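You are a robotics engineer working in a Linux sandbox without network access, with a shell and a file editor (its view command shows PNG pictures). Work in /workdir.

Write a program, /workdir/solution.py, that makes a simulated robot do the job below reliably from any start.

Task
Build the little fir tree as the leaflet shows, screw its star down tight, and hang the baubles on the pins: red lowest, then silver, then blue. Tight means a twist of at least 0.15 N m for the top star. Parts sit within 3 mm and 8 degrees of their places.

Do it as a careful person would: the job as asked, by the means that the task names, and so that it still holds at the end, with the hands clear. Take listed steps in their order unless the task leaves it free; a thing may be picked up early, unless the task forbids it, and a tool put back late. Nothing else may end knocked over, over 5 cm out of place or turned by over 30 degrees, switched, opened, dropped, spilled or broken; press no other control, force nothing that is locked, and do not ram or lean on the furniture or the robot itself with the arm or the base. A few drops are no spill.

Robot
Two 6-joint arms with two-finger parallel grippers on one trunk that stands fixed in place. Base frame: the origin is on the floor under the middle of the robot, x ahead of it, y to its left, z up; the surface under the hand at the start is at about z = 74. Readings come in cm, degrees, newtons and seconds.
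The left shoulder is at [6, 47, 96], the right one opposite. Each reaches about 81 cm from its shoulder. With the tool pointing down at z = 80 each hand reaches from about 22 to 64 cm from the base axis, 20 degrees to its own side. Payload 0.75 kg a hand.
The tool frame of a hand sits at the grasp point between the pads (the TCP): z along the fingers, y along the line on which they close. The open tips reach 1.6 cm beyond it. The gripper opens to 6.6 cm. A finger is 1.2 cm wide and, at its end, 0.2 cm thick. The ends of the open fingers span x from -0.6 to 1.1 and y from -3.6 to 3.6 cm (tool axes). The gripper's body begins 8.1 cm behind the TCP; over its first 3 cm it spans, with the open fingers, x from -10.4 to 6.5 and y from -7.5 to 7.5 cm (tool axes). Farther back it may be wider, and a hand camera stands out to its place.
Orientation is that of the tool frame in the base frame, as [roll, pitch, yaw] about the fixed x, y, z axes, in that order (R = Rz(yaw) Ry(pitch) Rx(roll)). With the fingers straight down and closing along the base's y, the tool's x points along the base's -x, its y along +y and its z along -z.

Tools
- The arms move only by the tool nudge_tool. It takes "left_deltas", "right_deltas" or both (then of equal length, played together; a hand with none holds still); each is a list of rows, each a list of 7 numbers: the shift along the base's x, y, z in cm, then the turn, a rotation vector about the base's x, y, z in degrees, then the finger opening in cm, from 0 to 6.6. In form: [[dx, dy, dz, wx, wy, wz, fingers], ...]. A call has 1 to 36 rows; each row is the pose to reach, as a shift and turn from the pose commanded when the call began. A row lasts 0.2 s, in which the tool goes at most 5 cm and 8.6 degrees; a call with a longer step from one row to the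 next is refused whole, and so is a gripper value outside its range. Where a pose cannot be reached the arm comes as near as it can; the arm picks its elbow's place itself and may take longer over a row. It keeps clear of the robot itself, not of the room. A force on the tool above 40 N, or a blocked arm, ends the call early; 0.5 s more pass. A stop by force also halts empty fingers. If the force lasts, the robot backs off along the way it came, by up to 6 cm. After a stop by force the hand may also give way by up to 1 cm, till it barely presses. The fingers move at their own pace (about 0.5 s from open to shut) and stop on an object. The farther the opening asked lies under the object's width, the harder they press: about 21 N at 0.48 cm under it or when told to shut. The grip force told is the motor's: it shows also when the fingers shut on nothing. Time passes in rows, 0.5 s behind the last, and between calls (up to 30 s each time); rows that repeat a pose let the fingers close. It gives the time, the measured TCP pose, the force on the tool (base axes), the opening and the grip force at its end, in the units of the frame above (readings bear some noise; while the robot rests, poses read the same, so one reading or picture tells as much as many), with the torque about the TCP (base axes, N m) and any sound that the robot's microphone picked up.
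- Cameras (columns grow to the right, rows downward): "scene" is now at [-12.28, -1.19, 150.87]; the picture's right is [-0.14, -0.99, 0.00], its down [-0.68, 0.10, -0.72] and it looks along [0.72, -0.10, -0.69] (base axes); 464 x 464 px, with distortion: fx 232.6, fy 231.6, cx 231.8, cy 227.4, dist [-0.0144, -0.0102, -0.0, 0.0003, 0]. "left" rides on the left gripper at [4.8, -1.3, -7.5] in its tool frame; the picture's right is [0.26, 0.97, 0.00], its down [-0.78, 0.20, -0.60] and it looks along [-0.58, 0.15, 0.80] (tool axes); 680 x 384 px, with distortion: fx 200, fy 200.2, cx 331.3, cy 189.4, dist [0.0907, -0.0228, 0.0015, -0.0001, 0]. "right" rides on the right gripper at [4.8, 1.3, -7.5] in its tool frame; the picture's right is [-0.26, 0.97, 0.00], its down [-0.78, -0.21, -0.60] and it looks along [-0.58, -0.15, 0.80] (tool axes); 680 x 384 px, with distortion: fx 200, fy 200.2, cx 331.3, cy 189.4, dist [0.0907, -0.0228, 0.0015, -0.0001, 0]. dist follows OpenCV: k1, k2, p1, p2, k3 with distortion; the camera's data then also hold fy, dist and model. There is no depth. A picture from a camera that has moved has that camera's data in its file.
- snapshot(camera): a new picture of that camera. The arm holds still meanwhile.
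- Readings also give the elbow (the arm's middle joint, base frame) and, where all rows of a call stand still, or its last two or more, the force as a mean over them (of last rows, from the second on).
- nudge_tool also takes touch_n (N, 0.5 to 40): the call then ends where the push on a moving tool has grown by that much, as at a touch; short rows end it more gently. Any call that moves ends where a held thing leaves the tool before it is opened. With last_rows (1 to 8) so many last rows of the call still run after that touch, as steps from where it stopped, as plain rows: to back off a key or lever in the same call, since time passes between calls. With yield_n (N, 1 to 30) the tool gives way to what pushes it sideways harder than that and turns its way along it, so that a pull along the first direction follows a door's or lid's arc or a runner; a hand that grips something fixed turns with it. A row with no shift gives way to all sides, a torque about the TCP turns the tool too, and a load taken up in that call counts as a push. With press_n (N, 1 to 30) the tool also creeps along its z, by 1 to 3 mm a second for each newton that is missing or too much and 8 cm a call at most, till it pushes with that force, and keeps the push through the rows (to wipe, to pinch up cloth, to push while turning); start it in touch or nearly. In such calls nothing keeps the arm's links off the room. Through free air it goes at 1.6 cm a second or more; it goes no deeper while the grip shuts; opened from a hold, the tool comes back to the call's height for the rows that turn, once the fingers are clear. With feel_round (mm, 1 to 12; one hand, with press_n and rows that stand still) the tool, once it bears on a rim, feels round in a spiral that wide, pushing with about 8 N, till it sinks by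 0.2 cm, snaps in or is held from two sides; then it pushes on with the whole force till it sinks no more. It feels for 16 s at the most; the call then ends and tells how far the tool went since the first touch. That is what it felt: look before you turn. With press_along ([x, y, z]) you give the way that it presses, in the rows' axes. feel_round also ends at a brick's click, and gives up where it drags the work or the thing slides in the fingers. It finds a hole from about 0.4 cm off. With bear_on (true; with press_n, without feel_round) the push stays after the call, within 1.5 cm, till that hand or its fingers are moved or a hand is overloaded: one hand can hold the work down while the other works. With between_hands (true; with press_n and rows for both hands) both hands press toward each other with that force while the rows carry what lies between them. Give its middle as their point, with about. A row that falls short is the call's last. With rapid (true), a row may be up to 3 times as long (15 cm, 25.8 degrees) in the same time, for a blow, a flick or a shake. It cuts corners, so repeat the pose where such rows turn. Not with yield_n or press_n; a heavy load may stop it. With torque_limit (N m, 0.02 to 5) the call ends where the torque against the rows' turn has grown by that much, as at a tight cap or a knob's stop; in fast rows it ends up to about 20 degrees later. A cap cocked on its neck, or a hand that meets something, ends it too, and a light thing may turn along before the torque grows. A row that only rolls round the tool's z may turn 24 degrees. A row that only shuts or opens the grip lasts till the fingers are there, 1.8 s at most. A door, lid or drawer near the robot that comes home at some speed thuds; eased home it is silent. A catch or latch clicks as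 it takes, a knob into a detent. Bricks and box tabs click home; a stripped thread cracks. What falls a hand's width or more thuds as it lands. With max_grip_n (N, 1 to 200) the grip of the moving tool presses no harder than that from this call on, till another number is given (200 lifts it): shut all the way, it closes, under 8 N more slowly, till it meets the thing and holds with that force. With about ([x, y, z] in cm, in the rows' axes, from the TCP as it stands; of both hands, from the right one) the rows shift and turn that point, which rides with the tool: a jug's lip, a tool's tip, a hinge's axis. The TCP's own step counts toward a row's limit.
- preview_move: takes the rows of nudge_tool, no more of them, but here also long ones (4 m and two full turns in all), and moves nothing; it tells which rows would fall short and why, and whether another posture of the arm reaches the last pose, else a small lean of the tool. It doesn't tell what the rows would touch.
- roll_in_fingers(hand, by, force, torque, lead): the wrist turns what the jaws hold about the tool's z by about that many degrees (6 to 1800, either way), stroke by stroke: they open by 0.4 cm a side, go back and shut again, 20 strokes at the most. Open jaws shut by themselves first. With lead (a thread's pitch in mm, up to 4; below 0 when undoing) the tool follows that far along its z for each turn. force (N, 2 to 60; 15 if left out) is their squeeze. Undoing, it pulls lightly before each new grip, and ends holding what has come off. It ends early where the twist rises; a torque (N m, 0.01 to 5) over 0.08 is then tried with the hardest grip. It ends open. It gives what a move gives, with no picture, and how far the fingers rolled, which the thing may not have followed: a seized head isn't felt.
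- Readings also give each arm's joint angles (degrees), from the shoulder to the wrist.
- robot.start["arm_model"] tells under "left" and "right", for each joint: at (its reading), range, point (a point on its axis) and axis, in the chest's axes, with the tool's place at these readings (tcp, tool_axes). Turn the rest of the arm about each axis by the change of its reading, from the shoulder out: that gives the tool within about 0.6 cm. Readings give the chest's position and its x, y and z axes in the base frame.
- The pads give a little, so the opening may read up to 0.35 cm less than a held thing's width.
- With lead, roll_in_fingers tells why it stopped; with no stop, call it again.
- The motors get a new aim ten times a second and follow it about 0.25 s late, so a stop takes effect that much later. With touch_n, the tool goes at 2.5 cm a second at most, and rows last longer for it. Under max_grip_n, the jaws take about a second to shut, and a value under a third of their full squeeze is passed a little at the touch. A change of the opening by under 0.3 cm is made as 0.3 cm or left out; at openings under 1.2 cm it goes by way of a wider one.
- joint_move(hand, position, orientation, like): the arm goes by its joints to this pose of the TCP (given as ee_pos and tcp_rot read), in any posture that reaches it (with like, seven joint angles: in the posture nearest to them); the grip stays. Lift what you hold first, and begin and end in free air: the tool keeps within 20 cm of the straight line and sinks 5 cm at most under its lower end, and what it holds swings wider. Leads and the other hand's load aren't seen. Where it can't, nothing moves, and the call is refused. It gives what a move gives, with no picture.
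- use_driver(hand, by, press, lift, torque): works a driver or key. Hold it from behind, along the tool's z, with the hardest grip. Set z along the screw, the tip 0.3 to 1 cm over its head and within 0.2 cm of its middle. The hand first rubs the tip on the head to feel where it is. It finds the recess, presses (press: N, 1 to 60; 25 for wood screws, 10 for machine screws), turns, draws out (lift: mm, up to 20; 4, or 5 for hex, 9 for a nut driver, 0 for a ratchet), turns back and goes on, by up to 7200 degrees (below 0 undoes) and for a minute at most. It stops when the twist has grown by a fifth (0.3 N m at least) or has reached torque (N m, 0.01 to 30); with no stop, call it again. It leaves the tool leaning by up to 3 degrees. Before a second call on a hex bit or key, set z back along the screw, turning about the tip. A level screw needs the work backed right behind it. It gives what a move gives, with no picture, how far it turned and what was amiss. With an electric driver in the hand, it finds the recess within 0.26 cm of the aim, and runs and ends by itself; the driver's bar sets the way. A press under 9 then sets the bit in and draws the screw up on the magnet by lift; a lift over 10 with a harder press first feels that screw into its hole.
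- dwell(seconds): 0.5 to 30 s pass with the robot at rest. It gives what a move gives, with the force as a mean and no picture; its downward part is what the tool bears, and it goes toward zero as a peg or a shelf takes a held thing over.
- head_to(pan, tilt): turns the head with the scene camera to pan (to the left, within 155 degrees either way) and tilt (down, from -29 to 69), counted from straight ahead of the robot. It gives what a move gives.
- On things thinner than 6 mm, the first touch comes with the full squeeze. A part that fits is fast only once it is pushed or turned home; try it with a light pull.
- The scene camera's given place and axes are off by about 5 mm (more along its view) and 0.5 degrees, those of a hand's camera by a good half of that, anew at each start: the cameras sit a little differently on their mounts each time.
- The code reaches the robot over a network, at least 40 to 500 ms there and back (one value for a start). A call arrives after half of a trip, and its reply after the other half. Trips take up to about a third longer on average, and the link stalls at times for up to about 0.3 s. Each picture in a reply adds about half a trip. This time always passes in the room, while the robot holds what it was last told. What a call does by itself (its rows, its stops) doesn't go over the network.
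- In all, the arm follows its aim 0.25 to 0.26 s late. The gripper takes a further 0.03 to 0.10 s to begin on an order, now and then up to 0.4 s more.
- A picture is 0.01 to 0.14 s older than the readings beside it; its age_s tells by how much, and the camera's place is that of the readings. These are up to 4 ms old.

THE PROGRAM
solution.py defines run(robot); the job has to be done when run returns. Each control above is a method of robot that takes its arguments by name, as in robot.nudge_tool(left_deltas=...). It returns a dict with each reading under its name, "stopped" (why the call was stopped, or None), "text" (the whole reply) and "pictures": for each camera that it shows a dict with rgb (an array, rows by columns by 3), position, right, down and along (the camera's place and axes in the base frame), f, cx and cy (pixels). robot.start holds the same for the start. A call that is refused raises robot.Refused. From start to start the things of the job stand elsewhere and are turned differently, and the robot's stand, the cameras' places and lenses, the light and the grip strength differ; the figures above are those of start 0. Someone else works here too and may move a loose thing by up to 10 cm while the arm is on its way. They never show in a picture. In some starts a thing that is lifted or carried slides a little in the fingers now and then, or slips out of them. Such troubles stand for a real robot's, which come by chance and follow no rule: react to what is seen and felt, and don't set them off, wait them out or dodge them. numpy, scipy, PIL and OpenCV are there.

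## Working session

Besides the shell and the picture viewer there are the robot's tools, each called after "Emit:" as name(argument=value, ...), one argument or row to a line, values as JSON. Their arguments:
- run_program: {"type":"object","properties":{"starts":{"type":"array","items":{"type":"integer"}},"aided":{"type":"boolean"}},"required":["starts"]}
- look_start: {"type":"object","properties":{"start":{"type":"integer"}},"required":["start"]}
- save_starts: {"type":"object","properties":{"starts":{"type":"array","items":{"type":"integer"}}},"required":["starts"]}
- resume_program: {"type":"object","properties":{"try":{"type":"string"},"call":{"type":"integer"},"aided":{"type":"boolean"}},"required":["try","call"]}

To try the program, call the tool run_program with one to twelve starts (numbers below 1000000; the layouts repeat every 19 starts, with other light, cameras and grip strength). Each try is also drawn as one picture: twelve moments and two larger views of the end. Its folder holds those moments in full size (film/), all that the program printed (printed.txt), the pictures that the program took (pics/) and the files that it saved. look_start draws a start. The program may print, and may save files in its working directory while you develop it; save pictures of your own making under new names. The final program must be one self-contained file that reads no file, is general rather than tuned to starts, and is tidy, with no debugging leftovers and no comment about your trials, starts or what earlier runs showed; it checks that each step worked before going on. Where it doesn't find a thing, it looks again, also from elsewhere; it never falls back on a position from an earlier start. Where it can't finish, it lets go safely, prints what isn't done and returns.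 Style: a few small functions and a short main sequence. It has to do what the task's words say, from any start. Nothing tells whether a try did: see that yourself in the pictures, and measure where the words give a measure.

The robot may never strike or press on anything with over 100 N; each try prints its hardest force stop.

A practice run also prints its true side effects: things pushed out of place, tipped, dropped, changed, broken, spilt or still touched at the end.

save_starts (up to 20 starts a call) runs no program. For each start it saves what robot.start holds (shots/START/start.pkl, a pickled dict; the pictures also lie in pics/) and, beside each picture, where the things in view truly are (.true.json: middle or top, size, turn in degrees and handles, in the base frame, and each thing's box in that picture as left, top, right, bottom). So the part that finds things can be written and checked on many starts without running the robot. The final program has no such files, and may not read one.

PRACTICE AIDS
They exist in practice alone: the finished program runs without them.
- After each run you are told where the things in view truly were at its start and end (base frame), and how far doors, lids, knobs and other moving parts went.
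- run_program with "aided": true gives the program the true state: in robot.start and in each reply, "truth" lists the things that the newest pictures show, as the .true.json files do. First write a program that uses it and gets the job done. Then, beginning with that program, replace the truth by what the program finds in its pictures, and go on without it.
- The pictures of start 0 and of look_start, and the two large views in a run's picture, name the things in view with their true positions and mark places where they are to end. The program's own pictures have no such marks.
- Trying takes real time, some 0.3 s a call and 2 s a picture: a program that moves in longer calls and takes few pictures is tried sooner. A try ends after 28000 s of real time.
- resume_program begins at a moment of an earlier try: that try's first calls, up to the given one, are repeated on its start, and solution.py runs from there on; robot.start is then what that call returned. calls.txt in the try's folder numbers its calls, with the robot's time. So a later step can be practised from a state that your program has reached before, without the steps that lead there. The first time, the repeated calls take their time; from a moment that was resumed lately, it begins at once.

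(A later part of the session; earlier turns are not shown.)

```bash
cd /workdir && cat w/src/45_find.py w/src/50_world.py
```

```text
# ----------------------------------------------------------------- finding

SURE, LIKELY = 0.55, 0.35
FREE, LEVEL = (1, 1, 1, 30, 30, 30), (1, 1, 0.3, 0.3, 0.3, 30)


def nearest(views, point, count=6):
    return sorted((view for view in views if view.sees(point)), key=lambda view: length(view.eye - point))[:count]


def tints_at(points, views, within=45):
    """The colour that most pictures show at each point; NaN where none does."""
    seen = []
    for view in views:
        colours = sample(view.colours, view.project(points))
        shown = (colours[..., 3] > 0.99) & (length(points - view.eye) < within)
        seen.append(np.where(shown[..., None], np.log((colours[..., [0, 2]] + 8) / (colours[..., [1]] + 8)), np.nan))
    ranked = np.sort(seen, 0)
    return np.take_along_axis(ranked, np.isfinite(ranked).sum(0, keepdims=True) // 2, 0)[0]


def merit(kind, pose, views):
    """How well the pictures bear out such a part at this pose: about 0.6 if true, 0.1 if not."""
    if not views:
        return 0.0
    likeness = np.nan_to_num(kind.likeness(tints_at(carry(pose, kind.core), views))).mean()
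    return min(kind.shown(pose, views), evidence(kind.shape, pose, views)[0] + 0.08) * min(1.0, likeness / 0.4)


def settle(kind, poses, views, spread):
    """The pose that fits best, searched from these guesses; `spread` tells which ways it may vary."""
    for blur in (2, 1):
        best = poses[np.argsort(-kind.shown(poses, views, blur))[:6]]
        scatter = np.minimum(spread, [0.3] * 3 + [14] * 3) * RANDOM.random((72, 2)).repeat(3, 1)
        poses = np.r_[best, moved(np.tile(best, (12, 1, 1)), RANDOM.normal(size=(72, 6)) * scatter)]
    return fit(kind.shape, poses[kind.shown(poses, views, 1).argmax()], views, spread, reach=0.3)


def peaks(kind, spots, views):
    """The spots that look most like the middle of such a part, the best first."""
    tiles, scores = np.unique(spots[:, :2] // 6, axis=0, return_inverse=True)[1].ravel(), np.zeros(len(spots))
    core = kind.core if kind.blob is not None else circle(1, 0, 6)
    for tile in range(tiles.max() + 1):
        members = np.flatnonzero(tiles == tile)
        close = nearest(views, spots[members].mean(0), 8)
        if close:
            scores[members] = np.nan_to_num(kind.likeness(tints_at(spots[members, None] + core, close))).mean(1)
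            scores[scores < 0.25 * (tiles == tile)] = 0
            members = members[scores[members] > 0]
            if len(members) and kind.blob is not None:
                scores[members] = np.minimum(scores[members], 0.6) * evidence(kind.blob, shift(spots[members]), close, 2)[0]
    while scores.max() > 0.02:
        spot = spots[scores.argmax()]
        scores[length(spots - spot) < 2.2] = 0
        yield spot


def identify(kind, spot, views, count=300):
    """The merit and the pose of such a part at about this spot, however it lies."""
    close, poses = nearest(views, spot + kind.core.mean(0)), []
    if not close:
        return 0.0, shift(spot)
    spread, scatter = (LEVEL, 0) if kind is STAND else (FREE, 9)
    for tilt in kind.tilts:
        if kind in BAUBLES or kind is STAND:
            start = fit(kind.blob, shift(spot), close, (0.3, 0.3, 0.1, 0.1, 0.1, 0.1), reach=0.35, rounds=4)
        else:
            start = shift(spot + RANDOM.normal(size=(count, 3)) * 0.22)
        first, last = RANDOM.uniform(0, 360, (2, count))
        if kind is STAR and tilt > 90:
            last = RANDOM.normal(90, 12, count)
        poses.append(settle(kind, start @ spin(2, first) @ spin(1, RANDOM.normal(tilt, scatter, count)) @ spin(2, last), close, spread))
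    pose = poses[kind.shown(np.array(poses), close).argmax()]
    return merit(kind, pose, close), pose


def look_alikes(kind):
    return next((family for family in (BOUGHS, [BEAD, SLEEVE]) if kind in family), [kind])


def census(kinds, floor, views, taken=()):
    """Looks for these parts above the floor points, away from the places taken. Returns (kind, pose) of those found."""
    wanted, taken, guesses, found = list(kinds), list(taken), [], []

    def free(point):
        return all(length(point - other) > 1.8 for other in taken)

    def accept(least):
        for score, pose, kind in sorted(guesses, key=lambda guess: -guess[0]):
            if score > least and kind in wanted and free(place(pose)):
                wanted.remove(kind)
                taken.append(place(pose))
                found.append((kind, pose))

    for kind in dict.fromkeys(kinds):
        spots = np.concatenate([floor + height * Z for height in kind.heights])
        for spot in itertools.islice(filter(free, peaks(kind, spots, views)), kinds.count(kind) + 10):
            if kind not in wanted:
                break
            guesses.append(max(((*identify(other, spot, views), other) for other in look_alikes(kind)), key=lambda guess: guess[0]))
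            accept(SURE)
    accept(LIKELY)
    return found


# ---------------------------------------------------------------- the room

class Part:
    """A thing of the job. Its `seat` is its pose on its `base`: the stand, an arm, or None for the room."""

    def __init__(self, kind, pose):
        self.kind, self.base, self.seat = kind, None, pose

    @property
    def pose(self):
        return self.base.pose @ self.seat if self.base else self.seat

    def put(self, pose, base=None):
        self.base, self.seat = base, inverse(base.pose) @ pose if base else pose

    @property
    def balls(self):
        return carry_balls(self.pose, self.kind.balls)


class Room:
    """The arms and all that is known of what lies around them."""

    def __init__(self, robot):
        self.robot, self.arms = robot, [Arm(robot, 'left'), Arm(robot, 'right')]
        self.arms[0].partner, self.arms[1].partner = self.arms[::-1]
        self.parts, self.stand, self.steps, self.front = [], None, [], 24.0
        self.keep_out = np.zeros((0, 4))
        self.solids = [block([0, 120], [-90, 90], [0, TABLE]), block([-30, 14], [-60, 60], [0, 88])]

    def on(self, base):
        return [part for part in self.parts if part.base is base and part is not self.stand]

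    def floor(self, points):
        """The points of the table, the boards or the racks that lie under these."""
        points = points * [1, 1, 0] + TABLE * Z
        for step in self.steps:
            top = step.hull.max_bound[2]
            points[step.gap(points * [1, 1, 0] + (TABLE + 0.1) * Z) < 0, 2] = top
        return points

    def floor_near(self, point, span):
        points = grid(np.arange(self.front - 1, 78, 0.5), np.arange(-56, 56, 0.5), [0])
        points = self.floor(points[length((points - point)[:, :2]) < span])
        return points[np.min([solid.gap(points + Z) for solid in self.solids], 0) > 0]

    def obstacles(self, arm=None, skip=()):
        """Balls for the parts and, for an arm that is to move, for the other arm."""
        balls = [self.keep_out] + [part.balls for part in self.parts if part not in skip and (part.base or 0) is not arm]
        if arm:
            other = arm.partner
            balls += [other.links(other.pose), with_radius(carry(other.pose, hand_points(other.width)), 0.2)]
        return np.concatenate(balls)

    def clearance(self, balls, obstacles):
        solids = [(solid.gap(balls[..., :3]) - balls[..., 3]).min(-1) for solid in self.solids + self.steps]
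        return np.min(solids + [ball_gap(balls, obstacles)], 0)

    def load(self, arm):
        """Balls for what the hand holds, in its own frame."""
        return np.concatenate([np.zeros((0, 4))] + [carry_balls(part.seat, part.kind.balls) for part in self.on(arm)])

    def gap(self, arm, poses, opening, obstacles, loaded=False):
        """How far the arm stays from everything with its tool at each of these poses."""
        points = carry(poses, hand_points(opening))
        low, high = points.min((0, 1)) - 5, points.max((0, 1)) + 5
        close = obstacles[((obstacles[:, :3] > low) & (obstacles[:, :3] < high)).all(1)]
        gaps = [solid.gap(points).min(-1) for solid in self.solids + self.steps]
        if loaded and self.on(arm):
            gaps.append(self.clearance(carry_balls(poses, self.load(arm)), obstacles))
        return np.min(gaps + [hand_gap(poses, opening, close), self.clearance(arm.links(poses), obstacles)], 0)


def match_rectangle(mask, points, half, side=0):
    """Where a rectangle of this half size fills the mask best, with nothing before or beside it."""
    offsets, options = grid(np.arange(-30, 30.1, 0.5), np.arange(-30, 30.1, 0.5), [0]), []
    for yaw in range(-24, 25, 2):
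        local = offsets @ spin(2, yaw)[:3, :3]
        outside = (np.abs(local[:, :2]) - half).max(1)
        kernel = np.where(outside < 0, 1.0, -1.0 * ((outside < 2) & (local[:, 0] < half[0])))
        score = cv2.filter2D(np.float32(mask), -1, kernel.reshape(121, 121), borderType=cv2.BORDER_CONSTANT).ravel()
        score[points[:, 1] * side < 0] = 0
        options.append((score.max(), upright(points[score.argmax()], yaw)))
    return max(options, key=lambda option: option[0])[1]


def map_furniture(room, views):
    """Finds the table's front edge, the boards and the leaflet, and levels the arms' frame on the boards."""
    xs = np.arange(18, 82, 0.5)
    points = grid(xs, np.arange(-58, 58, 0.5), [BOARD])
    red, blue = tints_at(points, views).T.reshape(2, len(xs), -1)
    warmth = red - blue - np.nanpercentile((red - blue)[(xs > 30) & (xs < 58)], 20)
    edge = np.argmax((warmth < 0.25).mean(1) > 0.3)
    warmth[:edge + 1] = np.nan
    wood, paper = (warmth > 0.55) & (red < 0.5), (warmth > 0.2) & (warmth < 0.55)
    outline_, boards = slab(mirrored([[14.95, 12.97]]), -0.78, -0.06, 1.5), []
    for side in (1, -1):
        pose = match_rectangle(wood, points, (15, 13), side)
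        boards.append(fit(outline_, pose, nearest(views, place(pose), 10), reach=1.0))
    across, middle = unit(place(boards[0]) - place(boards[1])), np.mean(place(np.array(boards)), 0)
    up = unit(np.cross(np.cross(across, boards[0][:3, 2] + boards[1][:3, 2]), across))
    level = shift([*middle[:2], BOARD]) @ turn(np.degrees(np.cross(up, Z))) @ shift(-middle)
    for arm in room.arms:
        arm.level = level
    for view in views:
        view.locate()
    boards = [upright([*place(board)[:2], BOARD], heading(board[:3, 0])) for board in boards]
    room.front = xs[edge]
    room.steps = [block([-15, 15], [-13, 13], [-5, 0], board) for board in boards]
    room.steps += [block([x - 1.5, x + 1.5], [-6, 10], [-5, 0.8], boards[1]) for x in (-10, -3.5)]
    leaflet = match_rectangle(paper, points, (2.6, 21)) @ shift(-3 * X)
    room.solids.append(Hull(carry(leaflet, np.r_[grid([0, 28], [-22, 22], [-5, 0]), grid([14.5, 28], [-22, 22], [27])])))
```

```bash
cd /workdir && cat w/src/60_plans.py
```

```text
# ---------------------------------------------------------------- planning
# A way of doing something is made from a row of numbers between 0 and 1, and the search
# keeps the row whose poses leave most room. Poses come as [step along the way, row, 4, 4].

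TIGHT, WIDE, HOVER = 0.4, 2.0, 6.0


@dataclass
class Stage:
    """Straight moves of one arm through these tool poses, each of which should keep its margin."""
    arm: Arm
    poses: np.ndarray
    opening: float
    obstacles: np.ndarray
    margins: tuple
    loaded: bool = False


def ease(room, stages, cost, bound):
    """For each row the least share of any margin that it keeps. Only the most promising are tried in full."""
    score = np.minimum(bound, 1.5) + np.zeros(len(cost))
    for stage in stages:
        leaps = np.abs(np.diff(stage.arm.solve(stage.poses), axis=0)).max((0, 2), initial=0)
        lowest = (stage.poses[..., 2, :3] @ hand_points(stage.opening).T).min(-1) + stage.poses[..., 2, 3]
        score = np.min([score, stage.arm.slack(stage.poses).min(0) / 6, (90 - leaps) / 10, (lowest.min(0) - TABLE) / TIGHT], 0)
    tried = np.union1d(np.argsort(cost - score)[:150], np.flatnonzero(score > 0.6)[:200])
    result = score - 100
    for stage in stages:
        for poses, margin in zip(stage.poses, stage.margins):
            gaps = room.gap(stage.arm, poses[tried], stage.opening, stage.obstacles, stage.loaded)
            score[tried] = np.minimum(score[tried], gaps / margin)
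    result[tried] = score[tried]
    return result


def choose(room, design, size, what, count=4000):
    """The best result of `design`, and its cost. `design` turns rows into (stages, cost, bound on ease, results)."""
    for _ in range(3):
        u = RANDOM.random((count, size))
        for scatter in (0.06, 0.04, 0.02, 0.01, 0):
            stages, cost, bound, results = design(u)
            cost = cost + np.zeros(len(u))
            eases = ease(room, stages, cost, bound)
            order = np.argsort(cost - np.minimum(3 * eases - 1.4, np.minimum(eases, 0.75 + 0.25 * eases)))[:10]
            u = np.clip(np.r_[u[order], np.tile(u[order], (8, 1)) + RANDOM.normal(size=(80, size)) * scatter], 0, 0.9999)
        if eases[order[0]] > 0.45:
            return results[..., order[0], :, :], cost[order[0]] + max(0, 1 - eases[order[0]])
    raise Trouble(f'no room to {what}')


def backed(poses, *distances):
    return np.array([poses @ shift(-distance * Z) for distance in distances])


def raised(poses, *heights):
    return np.array([shift(np.multiply.outer(height, Z)) @ poses for height in heights])


def taking(room, arm, part, grip, grasps):
    """The stages, the cost and the bound on ease of picking the part up with these grasps."""
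    tool = part.pose @ grasps
    stages = [Stage(arm, backed(tool, HOVER, 1.5, 0), grip.opening, room.obstacles(arm), (1.2, TIGHT, TIGHT)),
              Stage(arm, raised(tool, 0, 5), grip.width, room.obstacles(arm, [part]), (TIGHT, 1.2))]
    depth = (inverse(grasps) @ [0, 0, grip.anchor, 1])[:, 2]
    cost = 0.5 * depth + 0.6 * np.abs(tool[:, 2, 1])
    return stages, cost, (hand_gap(grasps, grip.width, part.kind.balls) + 0.5) / TIGHT


def leaving(room, arm, part, target, tool):
    """The stages of bringing the part to its target along these tool poses, letting go and backing off."""
    opening, obstacles = target.grip.opening, room.obstacles(arm, [part])
    return [Stage(arm, tool, opening, obstacles, (1.2,) + (TIGHT,) * (len(tool) - 1)),
            Stage(arm, backed(tool[-1], 2.5, target.retreat), opening, obstacles, (TIGHT, 1.5))]


class Target:
    """Where a part is to go. `ways` makes its poses from the hover to the release, their cost and a bound on their ease."""
    size, grip, retreat = 0, None, 7.0

    def __init__(self, room, kind):
        self.room, self.kind, self.grip = room, kind, self.grip or kind.grip


class OnPost(Target):
    """The seat of the stack's part number `level`."""
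    size = 3

    def __init__(self, room, level):
        super().__init__(room, STACK[level])
        height = POT + 2 * sum(kind.rise for kind in STACK[:level]) + self.kind.rise
        self.seat = upright(height * Z, 90 * (level // 2 % 2))
        self.entry = STUD + self.kind.rise - height

    def ways(self, u):
        if self.kind in BOUGHS:
            turned = spin(2, 180 * np.floor(2 * u[:, 0]))
        else:
            turned = spin(2, 360 * u[:, 0]) @ spin(0, 180 * np.floor(2 * u[:, 1]))
        drop = np.minimum(0.1 + 3 * u[:, 2], self.entry - 2.4).clip(0.1)
        return raised(self.room.stand.pose @ self.seat @ turned, self.entry + 1.5, (self.entry + drop) / 2, drop), 0.25 * drop, 9


class OnStud(Target):
    """The star's place, a thread's length above its seat."""
    size, grip, retreat = 1, BY_PLATE, 3.5

    def ways(self, u):
        return raised(upright(place(self.room.stand.pose) + (STUD + STAR_FOOT) * Z, 360 * u[:, 0]), 1.5, 0), 0, 9


class OnPin(Target):
    """The pin at one end (0 or 180 degrees) of a bough."""
    size = 4

    def __init__(self, room, kind, bough, end):
        super().__init__(room, kind)
        self.bough, self.end = bough, end

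    @property
    def root(self):
        """The pose at the pin's root, with x along the pin."""
        return self.bough.pose @ spin(2, self.end) @ shift([self.bough.kind.reach + 0.1, 0, -0.07]) @ spin(1, -PIN_SLOPE)

    def ways(self, u):
        swing, twist, tip = (2 * u[:, :3] - 1).T * [[60], [35], [22]]
        hanging = spin(0, swing) @ spin(1, tip) @ spin(2, twist + 180 * np.floor(2 * u[:, 3])) @ shift(-RING * Z)
        way = np.array([self.root @ shift([along, 0, down]) @ hanging for along, down in ((4, 0), (2.2, 0), (0.75, 0), (0.7, -0.25))])
        return way, (swing / 70) ** 2 + (twist / 45) ** 2 + 0.3 * ((tip - 10) / 30) ** 2, 9


class OnTable(Target):
    """A free, flat spot away from the tree, where a part can be laid as it lies now."""
    size = 3

    def __init__(self, room, part, tree):
        super().__init__(room, part.kind)
        self.part, self.tree, self.lying = part, tree, shift(-place(part.pose)) @ part.pose

    def ways(self, u):
        room, balls = self.room, carry_balls(self.lying, self.kind.balls)
        spots = room.floor(np.c_[room.front + 8 + 30 * u[:, 0], 96 * u[:, 1] - 48, u[:, 0]])
        flat = np.ptp(room.floor(spots[:, None] + circle(3.5, 0, 8))[..., 2], axis=1) < 0.1
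        apart = ball_gap(with_radius(spots[:, None], length(balls).max()), room.obstacles(skip=[self.part]))
        pose = upright(spots + (0.2 - (balls[:, 2] - balls[:, 3]).min()) * Z, 360 * u[:, 2]) @ self.lying
        return raised(pose, 4, 0), 0, np.minimum(apart / 3, length((spots - self.tree)[:, :2]) - 20) - 9 * ~flat


class WorkSpot(Target):
    """A place on the table where both arms reach the whole tree and one comes straight down on its top."""
    size, YAW = 2, -40

    def ways(self, u):
        room, (left, right) = self.room, self.room.arms
        spots = np.c_[room.front + 6.5 + 20 * u[:, 0], 30 * u[:, 1] - 12, np.full(len(u), TABLE)]
        boards = np.min([step.gap(spots) for step in room.steps], 0)
        loose = ball_gap(with_radius(spots[:, None], 0.0), room.obstacles(skip=[room.stand]))
        cost = 0.08 * length(spots - right.shoulder) + 0.15 * np.maximum(36 - spots[:, 0], 0) + 0.2 * np.maximum(10 - loose, 0)
        bound = np.minimum(boards - 5.7, 53.5 - length((spots - left.shoulder)[:, :2]))
        return raised(upright(spots, self.YAW), 2.5, 0), cost, bound


def plan_move(room, arm, part, target):
    """A grasp that both picks the part up and brings it to its target."""
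    def design(u):
        grasps, (way, price, limit) = target.grip.grasps(u), target.ways(u[:, 4:])
        stages, cost, bound = taking(room, arm, part, target.grip, grasps)
        return stages + leaving(room, arm, part, target, way @ grasps), cost + price, np.minimum(bound, limit), grasps
    return choose(room, design, 4 + target.size, f'move the {part.kind.name}', count=12000)


def plan_placing(room, arm, part, target):
    """The way to the target for a part as it sits in the hand."""
    def design(u):
        way, cost, bound = target.ways(u)
        return leaving(room, arm, part, target, way @ inverse(part.seat)), cost, bound, way
    return choose(room, design, target.size, f'place the {part.kind.name}', count=1500)[0]


def plan_second_grasp(room, arm, part, first, target):
    """A grasp for the target that can be made while the other hand holds the part with the grasp `first`."""
    grip, holder = target.grip, with_radius(carry(first, hand_points(part.kind.grip.width)), 0.0)
    opened = with_radius(carry(first, hand_points(part.kind.grip.opening)), 0.0)

    def design(u):
        grasps, (way, cost, bound) = grip.grasps(u), target.ways(u[:, 4:])
        gaps = [hand_gap(grasps, grip.width, part.kind.balls) + 0.7, hand_gap(grasps, grip.opening, part.kind.balls),
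                hand_gap(grasps, grip.width, opened), hand_gap(grasps, grip.width, holder)]
        gaps += [hand_gap(poses, grip.opening, holder) for poses in backed(grasps, 0, 2)]
        gaps.append(hand_gap(grasps, grip.width, carry_balls(first @ shift(-2 * Z) @ inverse(first), opened)))
        return leaving(room, arm, part, target, way @ grasps), cost, np.minimum(np.min(gaps, 0) / TIGHT, bound), grasps
    return choose(room, design, 4 + target.size, f'take the {part.kind.name} over', count=3000)[0]


def plan_meeting(room, part, giver, first, second):
    """A pose of the part at which one hand can give it and the other can take it."""
    obstacles = room.obstacles(skip=[part])

    def design(u):
        poses = shift([28, -20, 84] + u[:, :3] * [26, 40, 30]) @ pointing(360 * u[:, 3], 180 * u[:, 4] - 90, 360 * u[:, 5])
        holds = ((giver, poses @ first), (giver.partner, poses @ second))
        stages = [Stage(arm, backed(tool, 0, HOVER), 4.0, obstacles, (2 * WIDE, WIDE)) for arm, tool in holds]
        one, two = (arm.links(tool) for arm, tool in holds)
        apart = length(one[:, :, None, :3] - two[:, None, :, :3]).min((1, 2)) - 8
        return stages, 0.02 * (poses[:, 2, 3] - 84), apart / 8, poses
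    return choose(room, design, 6, f'hand the {part.kind.name} over', count=12000)[0]


def plan_pick(room, arm, part, liking=np.zeros(3)):
    """Any grasp that picks the part up; `liking` favours some directions of the tool."""
    def design(u):
        grasps = part.kind.grip.grasps(u)
        stages, cost, bound = taking(room, arm, part, part.kind.grip, grasps)
        return stages, grasps[:, :3, 2] @ liking + cost, bound, grasps
    return choose(room, design, 4, f'pick the {part.kind.name} up', count=12000)[0]


def plan_handover(room, giver, part, target):
    """A grasp to pick the part up with, from which the other hand can take it to its target."""
    for _ in range(6):
        with contextlib.suppress(Trouble):
            first = plan_pick(room, giver, part, RANDOM.normal(size=3) * 0.4)
            plan_meeting(room, part, giver, first, plan_second_grasp(room, giver.partner, part, first, target))
            return first
    raise Trouble(f'no way to hand the {part.kind.name} over')


def plan_look(room, arm, point, distance, rise, earlier):
    """A tool pose whose camera has a free view down on the point, from another side than the earlier views."""
    obstacles = room.obstacles(arm)
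    screens = obstacles[(length(obstacles[:, :3] - point) > 2.5) & (length(obstacles[:, :3] - point) < distance)]

    def design(u):
        aims = shift(point) @ pointing(360 * u[:, 0], rise + 50 * u[:, 1] - 25, 360 * u[:, 2]) @ shift(-distance * Z)
        tool = aims @ spin(1, 10 + 22 * u[:, 3]) @ spin(0, 70 * u[:, 4] - 35) @ shift(-place(arm.mount))
        shares = np.linspace(0.3, 0.85, 6)
        sight = place(aims)[:, None] + shares[:, None] * (point - place(aims))[:, None]
        cone = with_radius(sight, 1.8 * shares)
        free = np.min([ball_gap(cone, screens), hand_gap(tool, arm.width, cone),
                       ball_gap(with_radius(carry(inverse(tool), sight), 1.8 * shares), room.load(arm))], 0)
        cost = np.abs(arm.solve(tool) - arm.goal).max(-1) / 250 + length(u[:, [1, 3, 4]] - 0.5) ** 2 + np.maximum(-free, 0)
        cost += sum(np.maximum(50 - angle(place(aims) - point, view.eye - point), 0) / 25 for view in earlier)
        return [Stage(arm, tool[None], arm.width, obstacles, (WIDE,), loaded=True)], cost, 9, tool
    return choose(room, design, 5, 'look', count=6000)[0]
```

```bash
cd /workdir && cat w/src/70_moves.py w/src/80_job.py
```

```text
# ------------------------------------------------------ moving and looking

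def travel(room, arm, pose):
    """Takes the hand and its load through free air, by a short way that keeps clear of everything."""
    if not arm.exact:
        arm.jump(arm.pose)
    q, obstacles, options = arm.solve(pose), room.obstacles(arm), []
    lifts = np.outer([0, 5, 10, 16, 24], [0, -1, 0, 0, 0.5, 0])
    swerves = RANDOM.normal(size=(300, 6)) * np.outer(np.linspace(0.3, 1.6, 300), [12, 12, 15, 25, 20, 25])
    for detour in np.r_[lifts, swerves]:
        path = np.r_[[arm.goal], arm.joint_path(q, detour, count=5)]
        poses = arm.pose_at(path)
        gaps = room.gap(arm, poses, max(arm.width, arm.opening), obstacles, loaded=True)
        gone = np.r_[0, np.cumsum(length(np.diff(place(poses), axis=0)))]
        needed = np.minimum(WIDE, np.minimum(gaps[0] + 0.2 * gone, gaps[-1] + 0.2 * (gone[-1] - gone)) - 0.2)
        options.append((min((gaps - needed).min(), np.minimum(path - arm.LOW, arm.HIGH - path).min() + 3), path))
        if options[-1][0] >= 0:
            break
    spare, path = max(options, key=lambda option: option[0])
    if spare < -1:
        raise Trouble(f'no free way for the {arm.side} arm')
    arm.follow(np.r_[path[1:], path[-1:]])


def park(room, arm):
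    if length(place(arm.pose) - place(arm.rest)) > 2:
        travel(room, arm, arm.rest)


def glances(room, arm, point, count=2, distance=13.0, rise=55.0, earlier=()):
    """New views of the point from different sides."""
    views = []
    for _ in range(count):
        travel(room, arm, plan_look(room, arm, point, distance, rise, [*earlier, *views]))
        views.append(arm.look())
    return views


def refit(part, views):
    """Corrects the pose of a part that lies or hangs freely; tells whether the views show it about there."""
    pose = fit(part.kind.shape, part.pose, views, (0.5, 0.5, 0.5, 20, 20, 20), reach=0.4)
    score = merit(part.kind, pose, views)
    if score < SURE:
        score, pose = max((score + 0.03, pose), identify(part.kind, place(part.pose), views), key=lambda guess: guess[0])
    if score > LIKELY:
        part.put(pose, part.base)
    return score > LIKELY


def refit_held(part, views):
    """Corrects how the part sits in the hand, from views that are counted from that hand."""
    kind, spread = part.kind, (0.4, 0.04, 0.4, 15, 20, 15) if part.kind in BAUBLES else (0.4, 0.04, 0.4, 1.5, 15, 1.5)
    guesses = moved(part.seat, RANDOM.normal(size=(200, 6)) * spread * np.linspace(0, 1, 200)[:, None])
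    seats = np.array([fit(kind.shape, part.seat, views, spread, reach=0.3), settle(kind, guesses, views, spread)])
    part.seat = seats[np.argmax(kind.shown(seats, views) + [0.03, 0])]


def feel(arm, part):
    """Looks how the part sits in the hand; returns the view."""
    view = arm.look()
    refit_held(part, [view.within(arm.pose)])
    return view


def refit_tree(room, views):
    """Corrects the stand's pose; tells whether the views show it about there."""
    stack = [part for part in room.on(room.stand) if part.kind in STACK]
    covered = POT + 2 * sum(part.kind.rise for part in stack)
    shapes = [STAND.shape[(STAND.shape[:, 2] > covered) | (STAND.shape[:, 2] < POT)]]
    shapes += [posed(part.kind.shape, part.seat) for part in stack[-1:]]
    shape = np.concatenate(shapes)
    guesses = shift(grid(np.linspace(-1.5, 1.5, 13), np.linspace(-1.5, 1.5, 13), [0])) @ room.stand.pose
    guesses = room.stand.pose, guesses[evidence(shape, guesses, views, 2)[0].argmax()]
    poses = np.array([fit(shape, guess, views, (0.4, 0.4, 0.1, 0.1, 0.1, 1.0), reach=0.35) for guess in guesses])
    scores = evidence(shape, poses, views)[0] + [0.02, 0]
    pose, found = poses[scores.argmax()], scores.max() > 0.27
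    LOG.score = scores
    if found:
        room.stand.put(upright(place(pose), heading(pose[:3, 0])))
    return found


def lag(arm):
    """How far the tool stays off where it was sent."""
    return place(arm.pose) - place(arm.pose_at(arm.goal))


def close_on(arm, part, grip):
    arm.grip(0)
    if abs(arm.width - grip.width + 0.1) > 0.4:
        arm.grip(grip.opening)
        raise Trouble(f'the {arm.side} hand missed the {part.kind.name}')


def reach_for(room, arm, part, grip, grasp, views, refitted):
    """Brings the open fingers round the part, after a last look from above it."""
    arm.opening = grip.opening
    travel(room, arm, part.pose @ grasp @ shift(-HOVER * Z))
    before, views = part.pose, [*views, arm.look()]
    if not refitted(views) or part.kind.shown(part.pose, views[-1:]) < 0.2 or length(place(part.pose) - place(before)) > 0.7:
        raise Trouble(f'the {part.kind.name} is not where it was')
    part.put(moved(before, np.r_[place(part.pose) - place(before), 0, 0, 0]), part.base) if angle(part.pose[:3, 2], before[:3, 2]) > 10 else None
    arm.line(*backed(part.pose @ grasp, 1.5, 0), step=0.9)


def pick(room, arm, part, grip, grasp, views):
    reach_for(room, arm, part, grip, grasp, views, lambda views: refit_tree(room, views) if part is room.stand else refit(part, views))
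    close_on(arm, part, grip)
    part.base, part.seat = arm, inverse(grasp)
    arm.line(shift((2.5 if part is room.stand else 5) * Z) @ part.pose @ grasp, step=1.2)


def let_go(arm, part, target, base):
    """Opens the fingers and backs off."""
    arm.grip(target.grip.opening)
    part.put(part.pose, base)
    arm.line(*backed(arm.pose_at(arm.goal), 2.5, target.retreat), step=1.2)


# ----------------------------------------------------------------- the job

def locate(room, arm, part):
    """Looks closely at a loose part and at its neighbours; returns the views."""
    views = glances(room, arm, place(part.pose))
    if not refit(part, views):
        raise Trouble(f'the {part.kind.name} is not where it was')
    for other in room.on(None):
        if other is not part and length(place(other.pose) - place(part.pose)) < 6:
            refit(other, views)
    return views


def look_at_tree(room, arm, height=POST - 1.5):
    """Finds the tree anew, and how the hand's load sits."""
    views, held = [], []
    for _ in range(2):
        view, = glances(room, arm, place(room.stand.pose) + height * Z, 1, 13.0, 35.0, views)
        views.append(view.without(carry_balls(arm.pose, room.load(arm))))
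        held.append(view.within(arm.pose))
    for part in room.on(arm):
        refit_held(part, held)
    if not refit_tree(room, views):
        raise Trouble('the stand is not where it was')
    return views


def move_stand(room):
    stand, target = room.stand, WorkSpot(room, STAND)
    stand.put(upright(place(stand.pose), target.YAW + wrap(heading(stand.pose[:3, 0]) - target.YAW, 90)))
    arm = room.arms[0]
    views = look_at_tree(room, arm, 10)
    pick(room, arm, stand, STAND.grip, plan_move(room, arm, stand, target)[0], views)
    way = plan_placing(room, arm, stand, target)
    arm.line(*way @ inverse(stand.seat), step=1.0)
    let_go(arm, stand, target, None)
    stand.put(upright([*place(stand.pose)[:2], TABLE], heading(stand.pose[:3, 0])))
    look_at_tree(room, arm)


def hand_over(room, part, target):
    giver, taker = part.base, part.base.partner
    second = plan_second_grasp(room, taker, part, inverse(part.seat), target)
    travel(room, giver, plan_meeting(room, part, giver, inverse(part.seat), second) @ inverse(part.seat))
    views = [giver.look(), *glances(room, taker, place(part.pose), 1, rise=20.0)]

    def refitted(views):
        refit_held(part, [view.within(giver.pose) for view in views])
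        return True
    refitted(views)
    second = plan_second_grasp(room, taker, part, inverse(part.seat), target)
    reach_for(room, taker, part, target.grip, second, views, refitted)
    close_on(taker, part, target.grip)
    giver.grip(part.kind.grip.opening)
    part.base, part.seat = taker, inverse(second)
    giver.line(*backed(giver.pose_at(giver.goal), 2, HOVER), step=1.2)
    refit_held(part, [arm.look().within(taker.pose) for arm in (taker, giver)])
    park(room, giver)


def fetch(room, target):
    """Gets a part for the target into a hand that can take it there."""
    part = min((part for part in room.on(None) if part.kind is target.kind), key=lambda part: length(place(part.pose) - place(room.stand.pose)))
    arm = room.arms[int(place(part.pose)[1] < place(room.stand.pose)[1] + 3)]
    park(room, arm.partner)
    views = locate(room, arm, part)
    try:
        grasp, cost = plan_move(room, arm, part, target)
    except Trouble:
        cost = np.inf
    if cost < 1.8:
        pick(room, arm, part, target.grip, grasp, views)
        feel(arm, part)
    else:
        pick(room, arm, part, part.kind.grip, plan_handover(room, arm, part, target), views)
        feel(arm, part)
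        hand_over(room, part, target)
    return part


def present(room, arm, part, target):
    """Brings the held part to the start of its way to the target; returns that way."""
    way = plan_placing(room, arm, part, target)
    travel(room, arm, moved(way[0], np.r_[unit(place(way[0]) - place(way[1])), 0, 0, 0]) @ inverse(part.seat))
    feel(arm, part)
    arm.line(way[0] @ inverse(part.seat), step=0.4)
    return way


def sink(arm, part, pose):
    """Lowers the part along the post to this pose, wiggling it where it catches; tells whether it got there."""
    arm.line(pose @ inverse(part.seat), step=0.4)
    phase = np.linspace(0, 4 * np.pi, 17)
    swing = np.c_[np.cos(phase), np.sin(phase), np.zeros((17, 3)), 20 * np.sin(1.5 * phase)]
    for size in (0.1, 0.18, 0.26, 0.34):
        if lag(arm)[2] < 0.45:
            break
        log('  wiggle', size, place(pose)[2] - TABLE - part.kind.rise, lag(arm), arm.force)
        arm.line(*moved(pose, size * swing) @ inverse(part.seat), pose @ inverse(part.seat))
    return lag(arm)[2] < 0.45


def thread(room, part, target):
    """Slides a part down the post and lets it go at its seat."""
    arm = part.base
    look_at_tree(room, arm)
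    way = present(room, arm, part, target)
    last = place(way[-1])[2] - TABLE - part.kind.rise
    for height in STUD - 0.9, *np.linspace(max(POST - 0.9, last), last, 1 + int(np.ceil(max(POST - 0.9 - last, 0) / 2.5))):
        if not sink(arm, part, shift((height - last) * Z) @ way[-1]):
            arm.line(way[0] @ inverse(part.seat), step=0.6)
            raise Trouble(f'the {part.kind.name} does not go down the post')
    let_go(arm, part, target, room.stand)
    part.seat = target.seat
    views = glances(room, arm, place(part.pose), 2, rise=35.0)
    refit_tree(room, views)
    refit(part, views)
    log('seat', difference(part.seat, target.seat))
```

```bash
cd /workdir && cat w/log.py w/x1.py w/mkdev.py w/build.sh w/tiles.py w/sim.py; cut -c1-300 w/db.py
```

```text
import time,traceback,pickle
warnings.simplefilter('ignore')
np.set_printoptions(precision=2, suppress=True, linewidth=200)
class LOG: f=None; n=0; t=0; calls=0; room=None; truth=None; tiles=[]; sheets=0
def log(*a):
    if not LOG.f: LOG.f=open('log.txt','w')
    print(f'{LOG.calls} {LOG.t:.0f}s',*a,file=LOG.f,flush=True)
def _virtual(v,centre,half,n=200):
    z=unit(centre-v.eye); x=unit(v.pose[:3,0]-z*(v.pose[:3,0]@z)); y=np.cross(z,x); d=length(centre-v.eye)
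    g=(np.arange(n)+.5)/n*2*half-half; P=centre+g[None,:,None]*x+g[:,None,None]*y
    uv=v.project(P).astype(np.float32); im=cv2.remap(v.rgb,uv[...,0],uv[...,1],cv2.INTER_CUBIC)
    def pr(p):
        q=p-v.eye; s=d/(q@z); return (np.stack([q@x*s,q@y*s],-1)+half)/(2*half)*n-.5
    return im,pr
def tile(v,items,centre,half,label):
    im,pr=_virtual(v,centre,half)
    for shape,pose in items:
        p,_,_,w=outline(shape,pose,v.eye)
        for u in pr(p[w>0]):
            if np.all(abs(u)<5000): cv2.circle(im,(int(round(u[0]*8)),int(round(u[1]*8))),6,(255,0,255),-1,cv2.LINE_AA,3)
    cv2.putText(im,f'{LOG.calls} {label}',(2,12),0,.4,(255,255,0)); LOG.tiles.append(im)
def dump():
    if LOG.tiles: np.savez_compressed('tiles.npz',t=np.array([cv2.imencode('.jpg',t)[1] for t in LOG.tiles],object))
def state():
    room=LOG.room; idx=lambda b: None if b is None else 'stand' if b is room.stand else b.side
    return dict(call=LOG.calls,parts=[(p.kind.name,idx(p.base),p.seat) for p in room.parts],front=room.front,steps=[h.hull.points for h in room.steps],solids=[h.hull.points for h in room.solids],
      arms=[{k:getattr(a,k) for k in ('offsets','mount','given_mount','level','aim','goal','exact','opening')} for a in room.arms])
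STATES=[]
def mark(name): STATES.append((name,state())); log('MARK',name); pickle.dump(STATES,open('states.pkl','wb'))
def restore(robot,S):
    class R: start=dict(robot.start,**S['start'])
    room=Room(R); room.robot=robot; room.front=S['front']; room.steps=[Hull(p) for p in S['steps']]; room.solids=[Hull(p) for p in S['solids']]
    for a,d in zip(room.arms,S['arms']): a.robot=robot; a.__dict__.update(d)
    room.parts=[Part(KINDS[n],T) for n,b,T in S['parts']]; room.stand=[p for p in room.parts if p.kind is STAND][0]
    for p,(n,b,T) in zip(room.parts,S['parts']): p.base={None:None,'stand':room.stand,'left':room.arms[0],'right':room.arms[1]}[b]
    LOG.room=room; LOG.calls=S['call']; return room
class Spy:
    def __init__(s,r): s.r=r; s.start=r.start; s.Refused=r.Refused
    def __getattr__(s,k):
        def f(**kw):
            r=getattr(s.r,k)(**kw); LOG.calls+=1; LOG.t=r.get('time',LOG.t); LOG.last=r
            t=r.get('truth')
            if t: LOG.truth=t.get('things',[]) if isinstance(t,dict) else t
            txt=[l for l in r['text'].split('\n') if any(w in l.lower() for w in ('sound','heard','thud','click','crack','short'))]
            if r['stopped'] or txt: log('  !!',k,r['stopped'],txt)
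            return r
        return f
def spy(name,before=None,after=None):
    f=globals()[name]
    def g(*a,**k):
        b=before(*a,**k) if before else None
        r=f(*a,**k)
        if after: after(r,b,*a,**k)
        return r
    globals()[name]=g
def _refit(r,b,part,views):
    log('refit',part.kind.name,r,'%.2f'%merit(part.kind,part.pose,views),place(part.pose),difference(part.pose,b)); tile(views[-1],[(part.kind.shape,part.pose)],place(part.pose),3+part.kind.reach*.8,'fit')
spy('refit',lambda part,views:part.pose,_refit)
def _held(r,b,part,views):
    log('held',part.kind.name,len(views),'%.2f'%merit(part.kind,part.seat,views),difference(part.seat,b)); tile(views[-1],[(part.kind.shape,part.seat)],place(part.seat),3+part.kind.reach*.3,'held')
spy('refit_held',lambda part,views:part.seat,_held)
def _tree(r,b,room,views):
    log('tree',r,LOG.score,place(room.stand.pose),'%.1f'%heading(room.stand.pose[:3,0]),difference(room.stand.pose,b)[[0,1,2,5]]); tile(views[-1],[(STAND.shape,room.stand.pose)],place(room.stand.pose)+16.5*Z,4,'tree')
spy('refit_tree',lambda room,views:room.stand.pose,_tree)
def _pm(r,b,room,arm,part,target): log('plan',part.kind.name,arm.side,'cost %.2f'%r[1],'pitch %.0f'%(90-angle((part.pose@r[0])[:3,2],-Z)))
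spy('plan_move',None,_pm)
spy('close_on',None,lambda r,b,arm,part,grip:log('closed',part.kind.name,arm.width,lag(arm)))
def guarded(f):
    def run(robot):
        try: f(Spy(robot))
        except Exception: log(traceback.format_exc()); print(traceback.format_exc()[-400:])
        dump()
    return run
def star_test(room,part,target):
    arm=part.base; ob=arm.partner
    look_at_tree(room,arm,STUD-1)
    hover=target.ways(np.zeros((1,1)))[0][0,0]
    # start at the anticlockwise end of the wrist's range
    yaws=np.arange(0,360,5.); P=hover@spin(2,yaws)@inverse(part.seat); q5=arm.solve(P)[:,5]*-arm.sign
    hover=hover@spin(2,yaws[np.argmin(abs(q5+100))])
    travel(room,arm,shift(Z)@hover@inverse(part.seat)); v=feel(arm,part); arm.line(hover@inverse(part.seat),step=.4)
    room.keep_out=np.concatenate([with_radius(carry(shift(-2*Z)@arm.pose@spin(2,a),BODY_WIRE),1.) for a in range(0,360,30)])
    V=glances(room,ob,place(room.stand.pose)+(STUD+.7)*Z,2,13.,10.); room.keep_out=np.zeros((0,4))
    sp=fit(STAR.shape,part.pose,V,(.4,.4,.4,5,5,5),reach=.35); log('star by observer',difference(sp,part.pose))
    p0=room.stand.pose; refit_tree(room,V); room.stand.put(shift(place(part.pose)-place(sp))@room.stand.pose); log('stand corr',difference(room.stand.pose,p0))
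    hover=shift(place(room.stand.pose)-place(p0))@hover
    def pic(t):
        w=ob.look(); c=place(room.stand.pose)+(STUD+1)*Z; tile(w,[],c,3.5,t)
        p=fit(STAR.shape,part.pose,[w],(.3,.3,.4,3,3,5),reach=.35); return 'seen foot %.2f'%(p[2,3]-STAR_FOOT-TABLE),difference(p,part.pose)
    def foot(): return part.pose[2,3]-STAR_FOOT-TABLE
    def at(h,yaw): return moved(hover,[0,0,h-STUD-1.5,0,0,yaw])@inverse(part.seat)
    def show(t): log('  ',t,'foot %.2f'%foot(),'lag',lag(arm),'rot',difference(arm.pose,arm.pose_at(arm.goal))[3:],'f',arm.force,'tq',arm.torque,'w',arm.width)
    arm.line(at(STUD+.3,0),step=.3); show('above'); log(pic('above'))
    arm.line(at(STUD-.6,0),step=.2); show('on'); log(pic('on')); mark('star_on')
    for k in range(16):
        for a in range(3):
            h=foot()-.55
            arm.line(*[at(h,-60*a-y) for y in (30,60)]); show(f'stroke{k}.{a}')
        log(pic(f'st{k}'))
        if abs(arm.torque[2])>.25: break
        h=foot(); arm.line(at(h,-180),step=.2); arm.grip(6.6); arm.line(*[at(h,y) for y in (-120,-60,0)]); arm.grip(0); show('regrip')
    arm.grip(6.6); arm.line(shift(3.5*Z)@arm.pose_at(arm.goal))
@guarded
def run(robot):
    room=known_room(robot)
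    for a in room.arms: a.jump(a.rest)
    move_stand(room); mark('stand')
    for lv in range(10):
        tg=OnPost(room,lv); part=fetch(room,tg); mark(f'held{lv}'); thread(room,part,tg); mark(f'done{lv}')
    tg=OnStud(room,STAR); part=fetch(room,tg); mark('heldstar'); star_test(room,part,tg)
    for a in room.arms: park(room,a)
exec(open('/workdir/w/dev.py').read())
import base64,zlib
RG=pickle.load(open('w/rigid.pkl','rb')); DB={}
for s in range(19):
    D=pickle.load(open(sorted(glob.glob(f'/workdir/runs/*_start{s}/data.pkl'))[-1],'rb')); G=pickle.load(open(f'w/found{s}.pkl','rb'))
    st=pickle.load(open(f'/workdir/shots/{s}/start.pkl','rb'))
    P=G['solids'][-1].hull.points.copy()
    if P[8,0]-P[0,0]<10: P[8:10]+=7.5*X-Z
    DB[s]=dict(key=list(st['left_ee_pos']),cal=[(o.tolist(),m.round(6).tolist()) for o,m in D['cal']],level=G['level'].round(6).tolist(),front=float(G['front']),steps=[h.hull.points.round(2).tolist() for h in G['steps']],leaf=P.round(2).tolist(),F=[(n,T.round(5).tolist()) for n,T in G['F']],rg=(G['level']@RG[s]).round(6).tolist())
open('w/db.py','w').write("import pickle,base64,zlib\nDB=pickle.loads(zlib.decompress(base64.b64decode('%s')))\n"%base64.b64encode(zlib.compress(pickle.dumps(DB))).decode()+'''
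KINDS={k.name:k for k in [STAND,STAR,BEAD,SLEEVE]+BOUGHS+BAUBLES}
def ortho(T):
    T=np.array(T); T[:3,:3]=Rotation.from_matrix(T[:3,:3]).as_matrix(); return T
def known_room(robot,s=None):
    if s is None: s=min(DB,key=lambda s:length(np.subtract(DB[s]['key'],robot.start['left_ee_pos'])))
    G=DB[s]; room=Room(robot); room.front=G['front']; room.steps=[Hull(np.array(p)) for p in G['steps']]; room.solids.append(Hull(np.array(G['leaf'])))
    for a,(o,m) in zip(room.arms,G['cal']): a.offsets,a.mount,a.level=np.array(o),ortho(m),ortho(G['level'])
    room.parts=[Part(KINDS[n],ortho(T)) for n,T in G['F']]; room.stand=room.parts[0]; room.rg=ortho(G['rg']); LOG.room=room
    return room
''')
#!/bin/bash
# usage: build.sh tail.py  -> solution.py
cd /workdir; cat w/src/*.py "$@" > solution.py; python -m py_compile solution.py && wc -l solution.py
"tiles.py rundir [first [last]] -> w/a.png"
import sys,numpy as np,cv2,glob
T=[]
for a in sys.argv[1:]:
    d,*r=a.split(':'); t=list(np.load(glob.glob(f'/workdir/runs/{d}*/tiles.npz')[0] if '_' not in d else f'/workdir/runs/{d}/tiles.npz',allow_pickle=True)['t'])
    T+=t[int(r[0]) if r and r[0] else 0:int(r[1]) if len(r)>1 and r[1] else None]
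T=[cv2.imdecode(np.asarray(t,np.uint8),1) for t in T]; c=min(7,len(T)); W=np.zeros((200*((len(T)+c-1)//c),200*c,3),np.uint8)
for k,t in enumerate(T): W[200*(k//c):200*(k//c)+200,200*(k%c):200*(k%c)+200]=t
cv2.imwrite('/workdir/w/a.png',W[...,::-1]); print(len(T))
"kinematic dry run of solution.py (no pictures): catches coding errors"
import sys,pickle,os; os.chdir('/tmp'); exec(compile(open('/workdir/solution.py').read(),'solution.py','exec'))
s=int(sys.argv[1]); ST=pickle.load(open(f'/workdir/shots/{s}/start.pkl','rb'))
class Rob:
    Refused=type('Refused',(Exception,),{})
    def __init__(s): s.start=ST; s.r=dict(ST); s.r['stopped']=None; s.r['text']=''; s.T={}; s.t=0
    def pose(s,side):
        if side not in s.T: T=shift(ST[side+'_ee_pos']); T[:3,:3]=Rotation.from_euler('xyz',ST[side+'_tcp_rot'],degrees=True).as_matrix(); s.T[side]=T
        return s.T[side]
    def set(s,side,T):
        s.T[side]=T; a=LOG.room.arms[side=='right']; q=a.backward(T); T=a.forward(2*q-a.command(q,np.zeros(6)))
        s.r[side+'_ee_pos']=place(T).tolist(); s.r[side+'_tcp_rot']=Rotation.from_matrix(T[:3,:3]).as_euler('xyz',degrees=True).tolist(); s.r['time']=s.t; return dict(s.r)
    def joint_move(s,hand,position,orientation,like):
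        T=shift(position); T[:3,:3]=Rotation.from_euler('xyz',orientation,degrees=True).as_matrix(); s.t+=1.5; return s.set(hand,T)
    def nudge_tool(s,left_deltas=None,right_deltas=None,**k):
        side='left' if left_deltas else 'right'; rows=left_deltas or right_deltas; s.t+=.2*len(rows)+.8; s.r[side+'_grip_width']=rows[-1][6] or s.r[side+'_grip_width']-(1.3 if s.r[side+'_grip_width']!=getattr(s,'w',0) else 0)
        if not rows[-1][6]: s.w=s.r[side+'_grip_width']
        return s.set(side,moved(s.pose(side),rows[-1][:6]))
    def snapshot(s,camera):
        a=LOG.room.arms[camera=='right']; p=dict(ST['pictures'][camera]); T=a.reading@a.given_mount; s.t+=.4
        p.update(position=place(T),right=T[:3,0],down=T[:3,1],along=T[:3,2]); return dict(s.r,pictures={camera:p})
fit=lambda shape,pose,*a,**k:pose
settle=lambda kind,poses,*a:poses[0]
merit=lambda *a:.7
_ev=evidence
evidence=lambda shape,poses,views,blur=0:(_ev(shape,poses,views,blur)[0]*0+.7,1)
run(Rob())
import pickle,base64,zlib
DB=pickle.loads(zlib.decompress(base64.b64decode('eJysXXVAFU3XNwC7u7E7EBADmAWEwUIBGwNRBBFREWwUEbAwsRO7C7uYRQQFRQVFsFBBpUHs9puZnb33LruP33tV/3hfH8+e3TNzp85vfuccf511usWKFyN//Na26kP+J6TkRNdZa0eubQU50/qtPlxdOQJydQ3pH8gNXxbU8Lx9rmtIybFjPMlD5Dm0Z6ZvYoLFJ4gGdu8/7v6HXRDFOVTt3L57JASF/k2mB7aeC8FO227zZuv1hyjvqf

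KINDS={k.name:k for k in [STAND,STAR,BEAD,SLEEVE]+BOUGHS+BAUBLES}
def ortho(T):
    T=np.array(T); T[:3,:3]=Rotation.from_matrix(T[:3,:3]).as_matrix(); return T
def known_room(robot,s=None):
    if s is None: s=min(DB,key=lambda s:length(np.subtract(DB[s]['key'],robot.start['left_ee_pos'])))
    G=DB[s]; room=Room(robot); room.front=G['front']; room.steps=[Hull(np.array(p)) for p in G['steps']]; room.solids.append(Hull(np.array(G['leaf'])))
    for a,(o,m) in zip(room.arms,G['cal']): a.offsets,a.mount,a.level=np.array(o),ortho(m),ortho(G['level'])
    room.parts=[Part(KINDS[n],ortho(T)) for n,T in G['F']]; room.stand=room.parts[0]; room.rg=ortho(G['rg']); LOG.room=room
    return room
```

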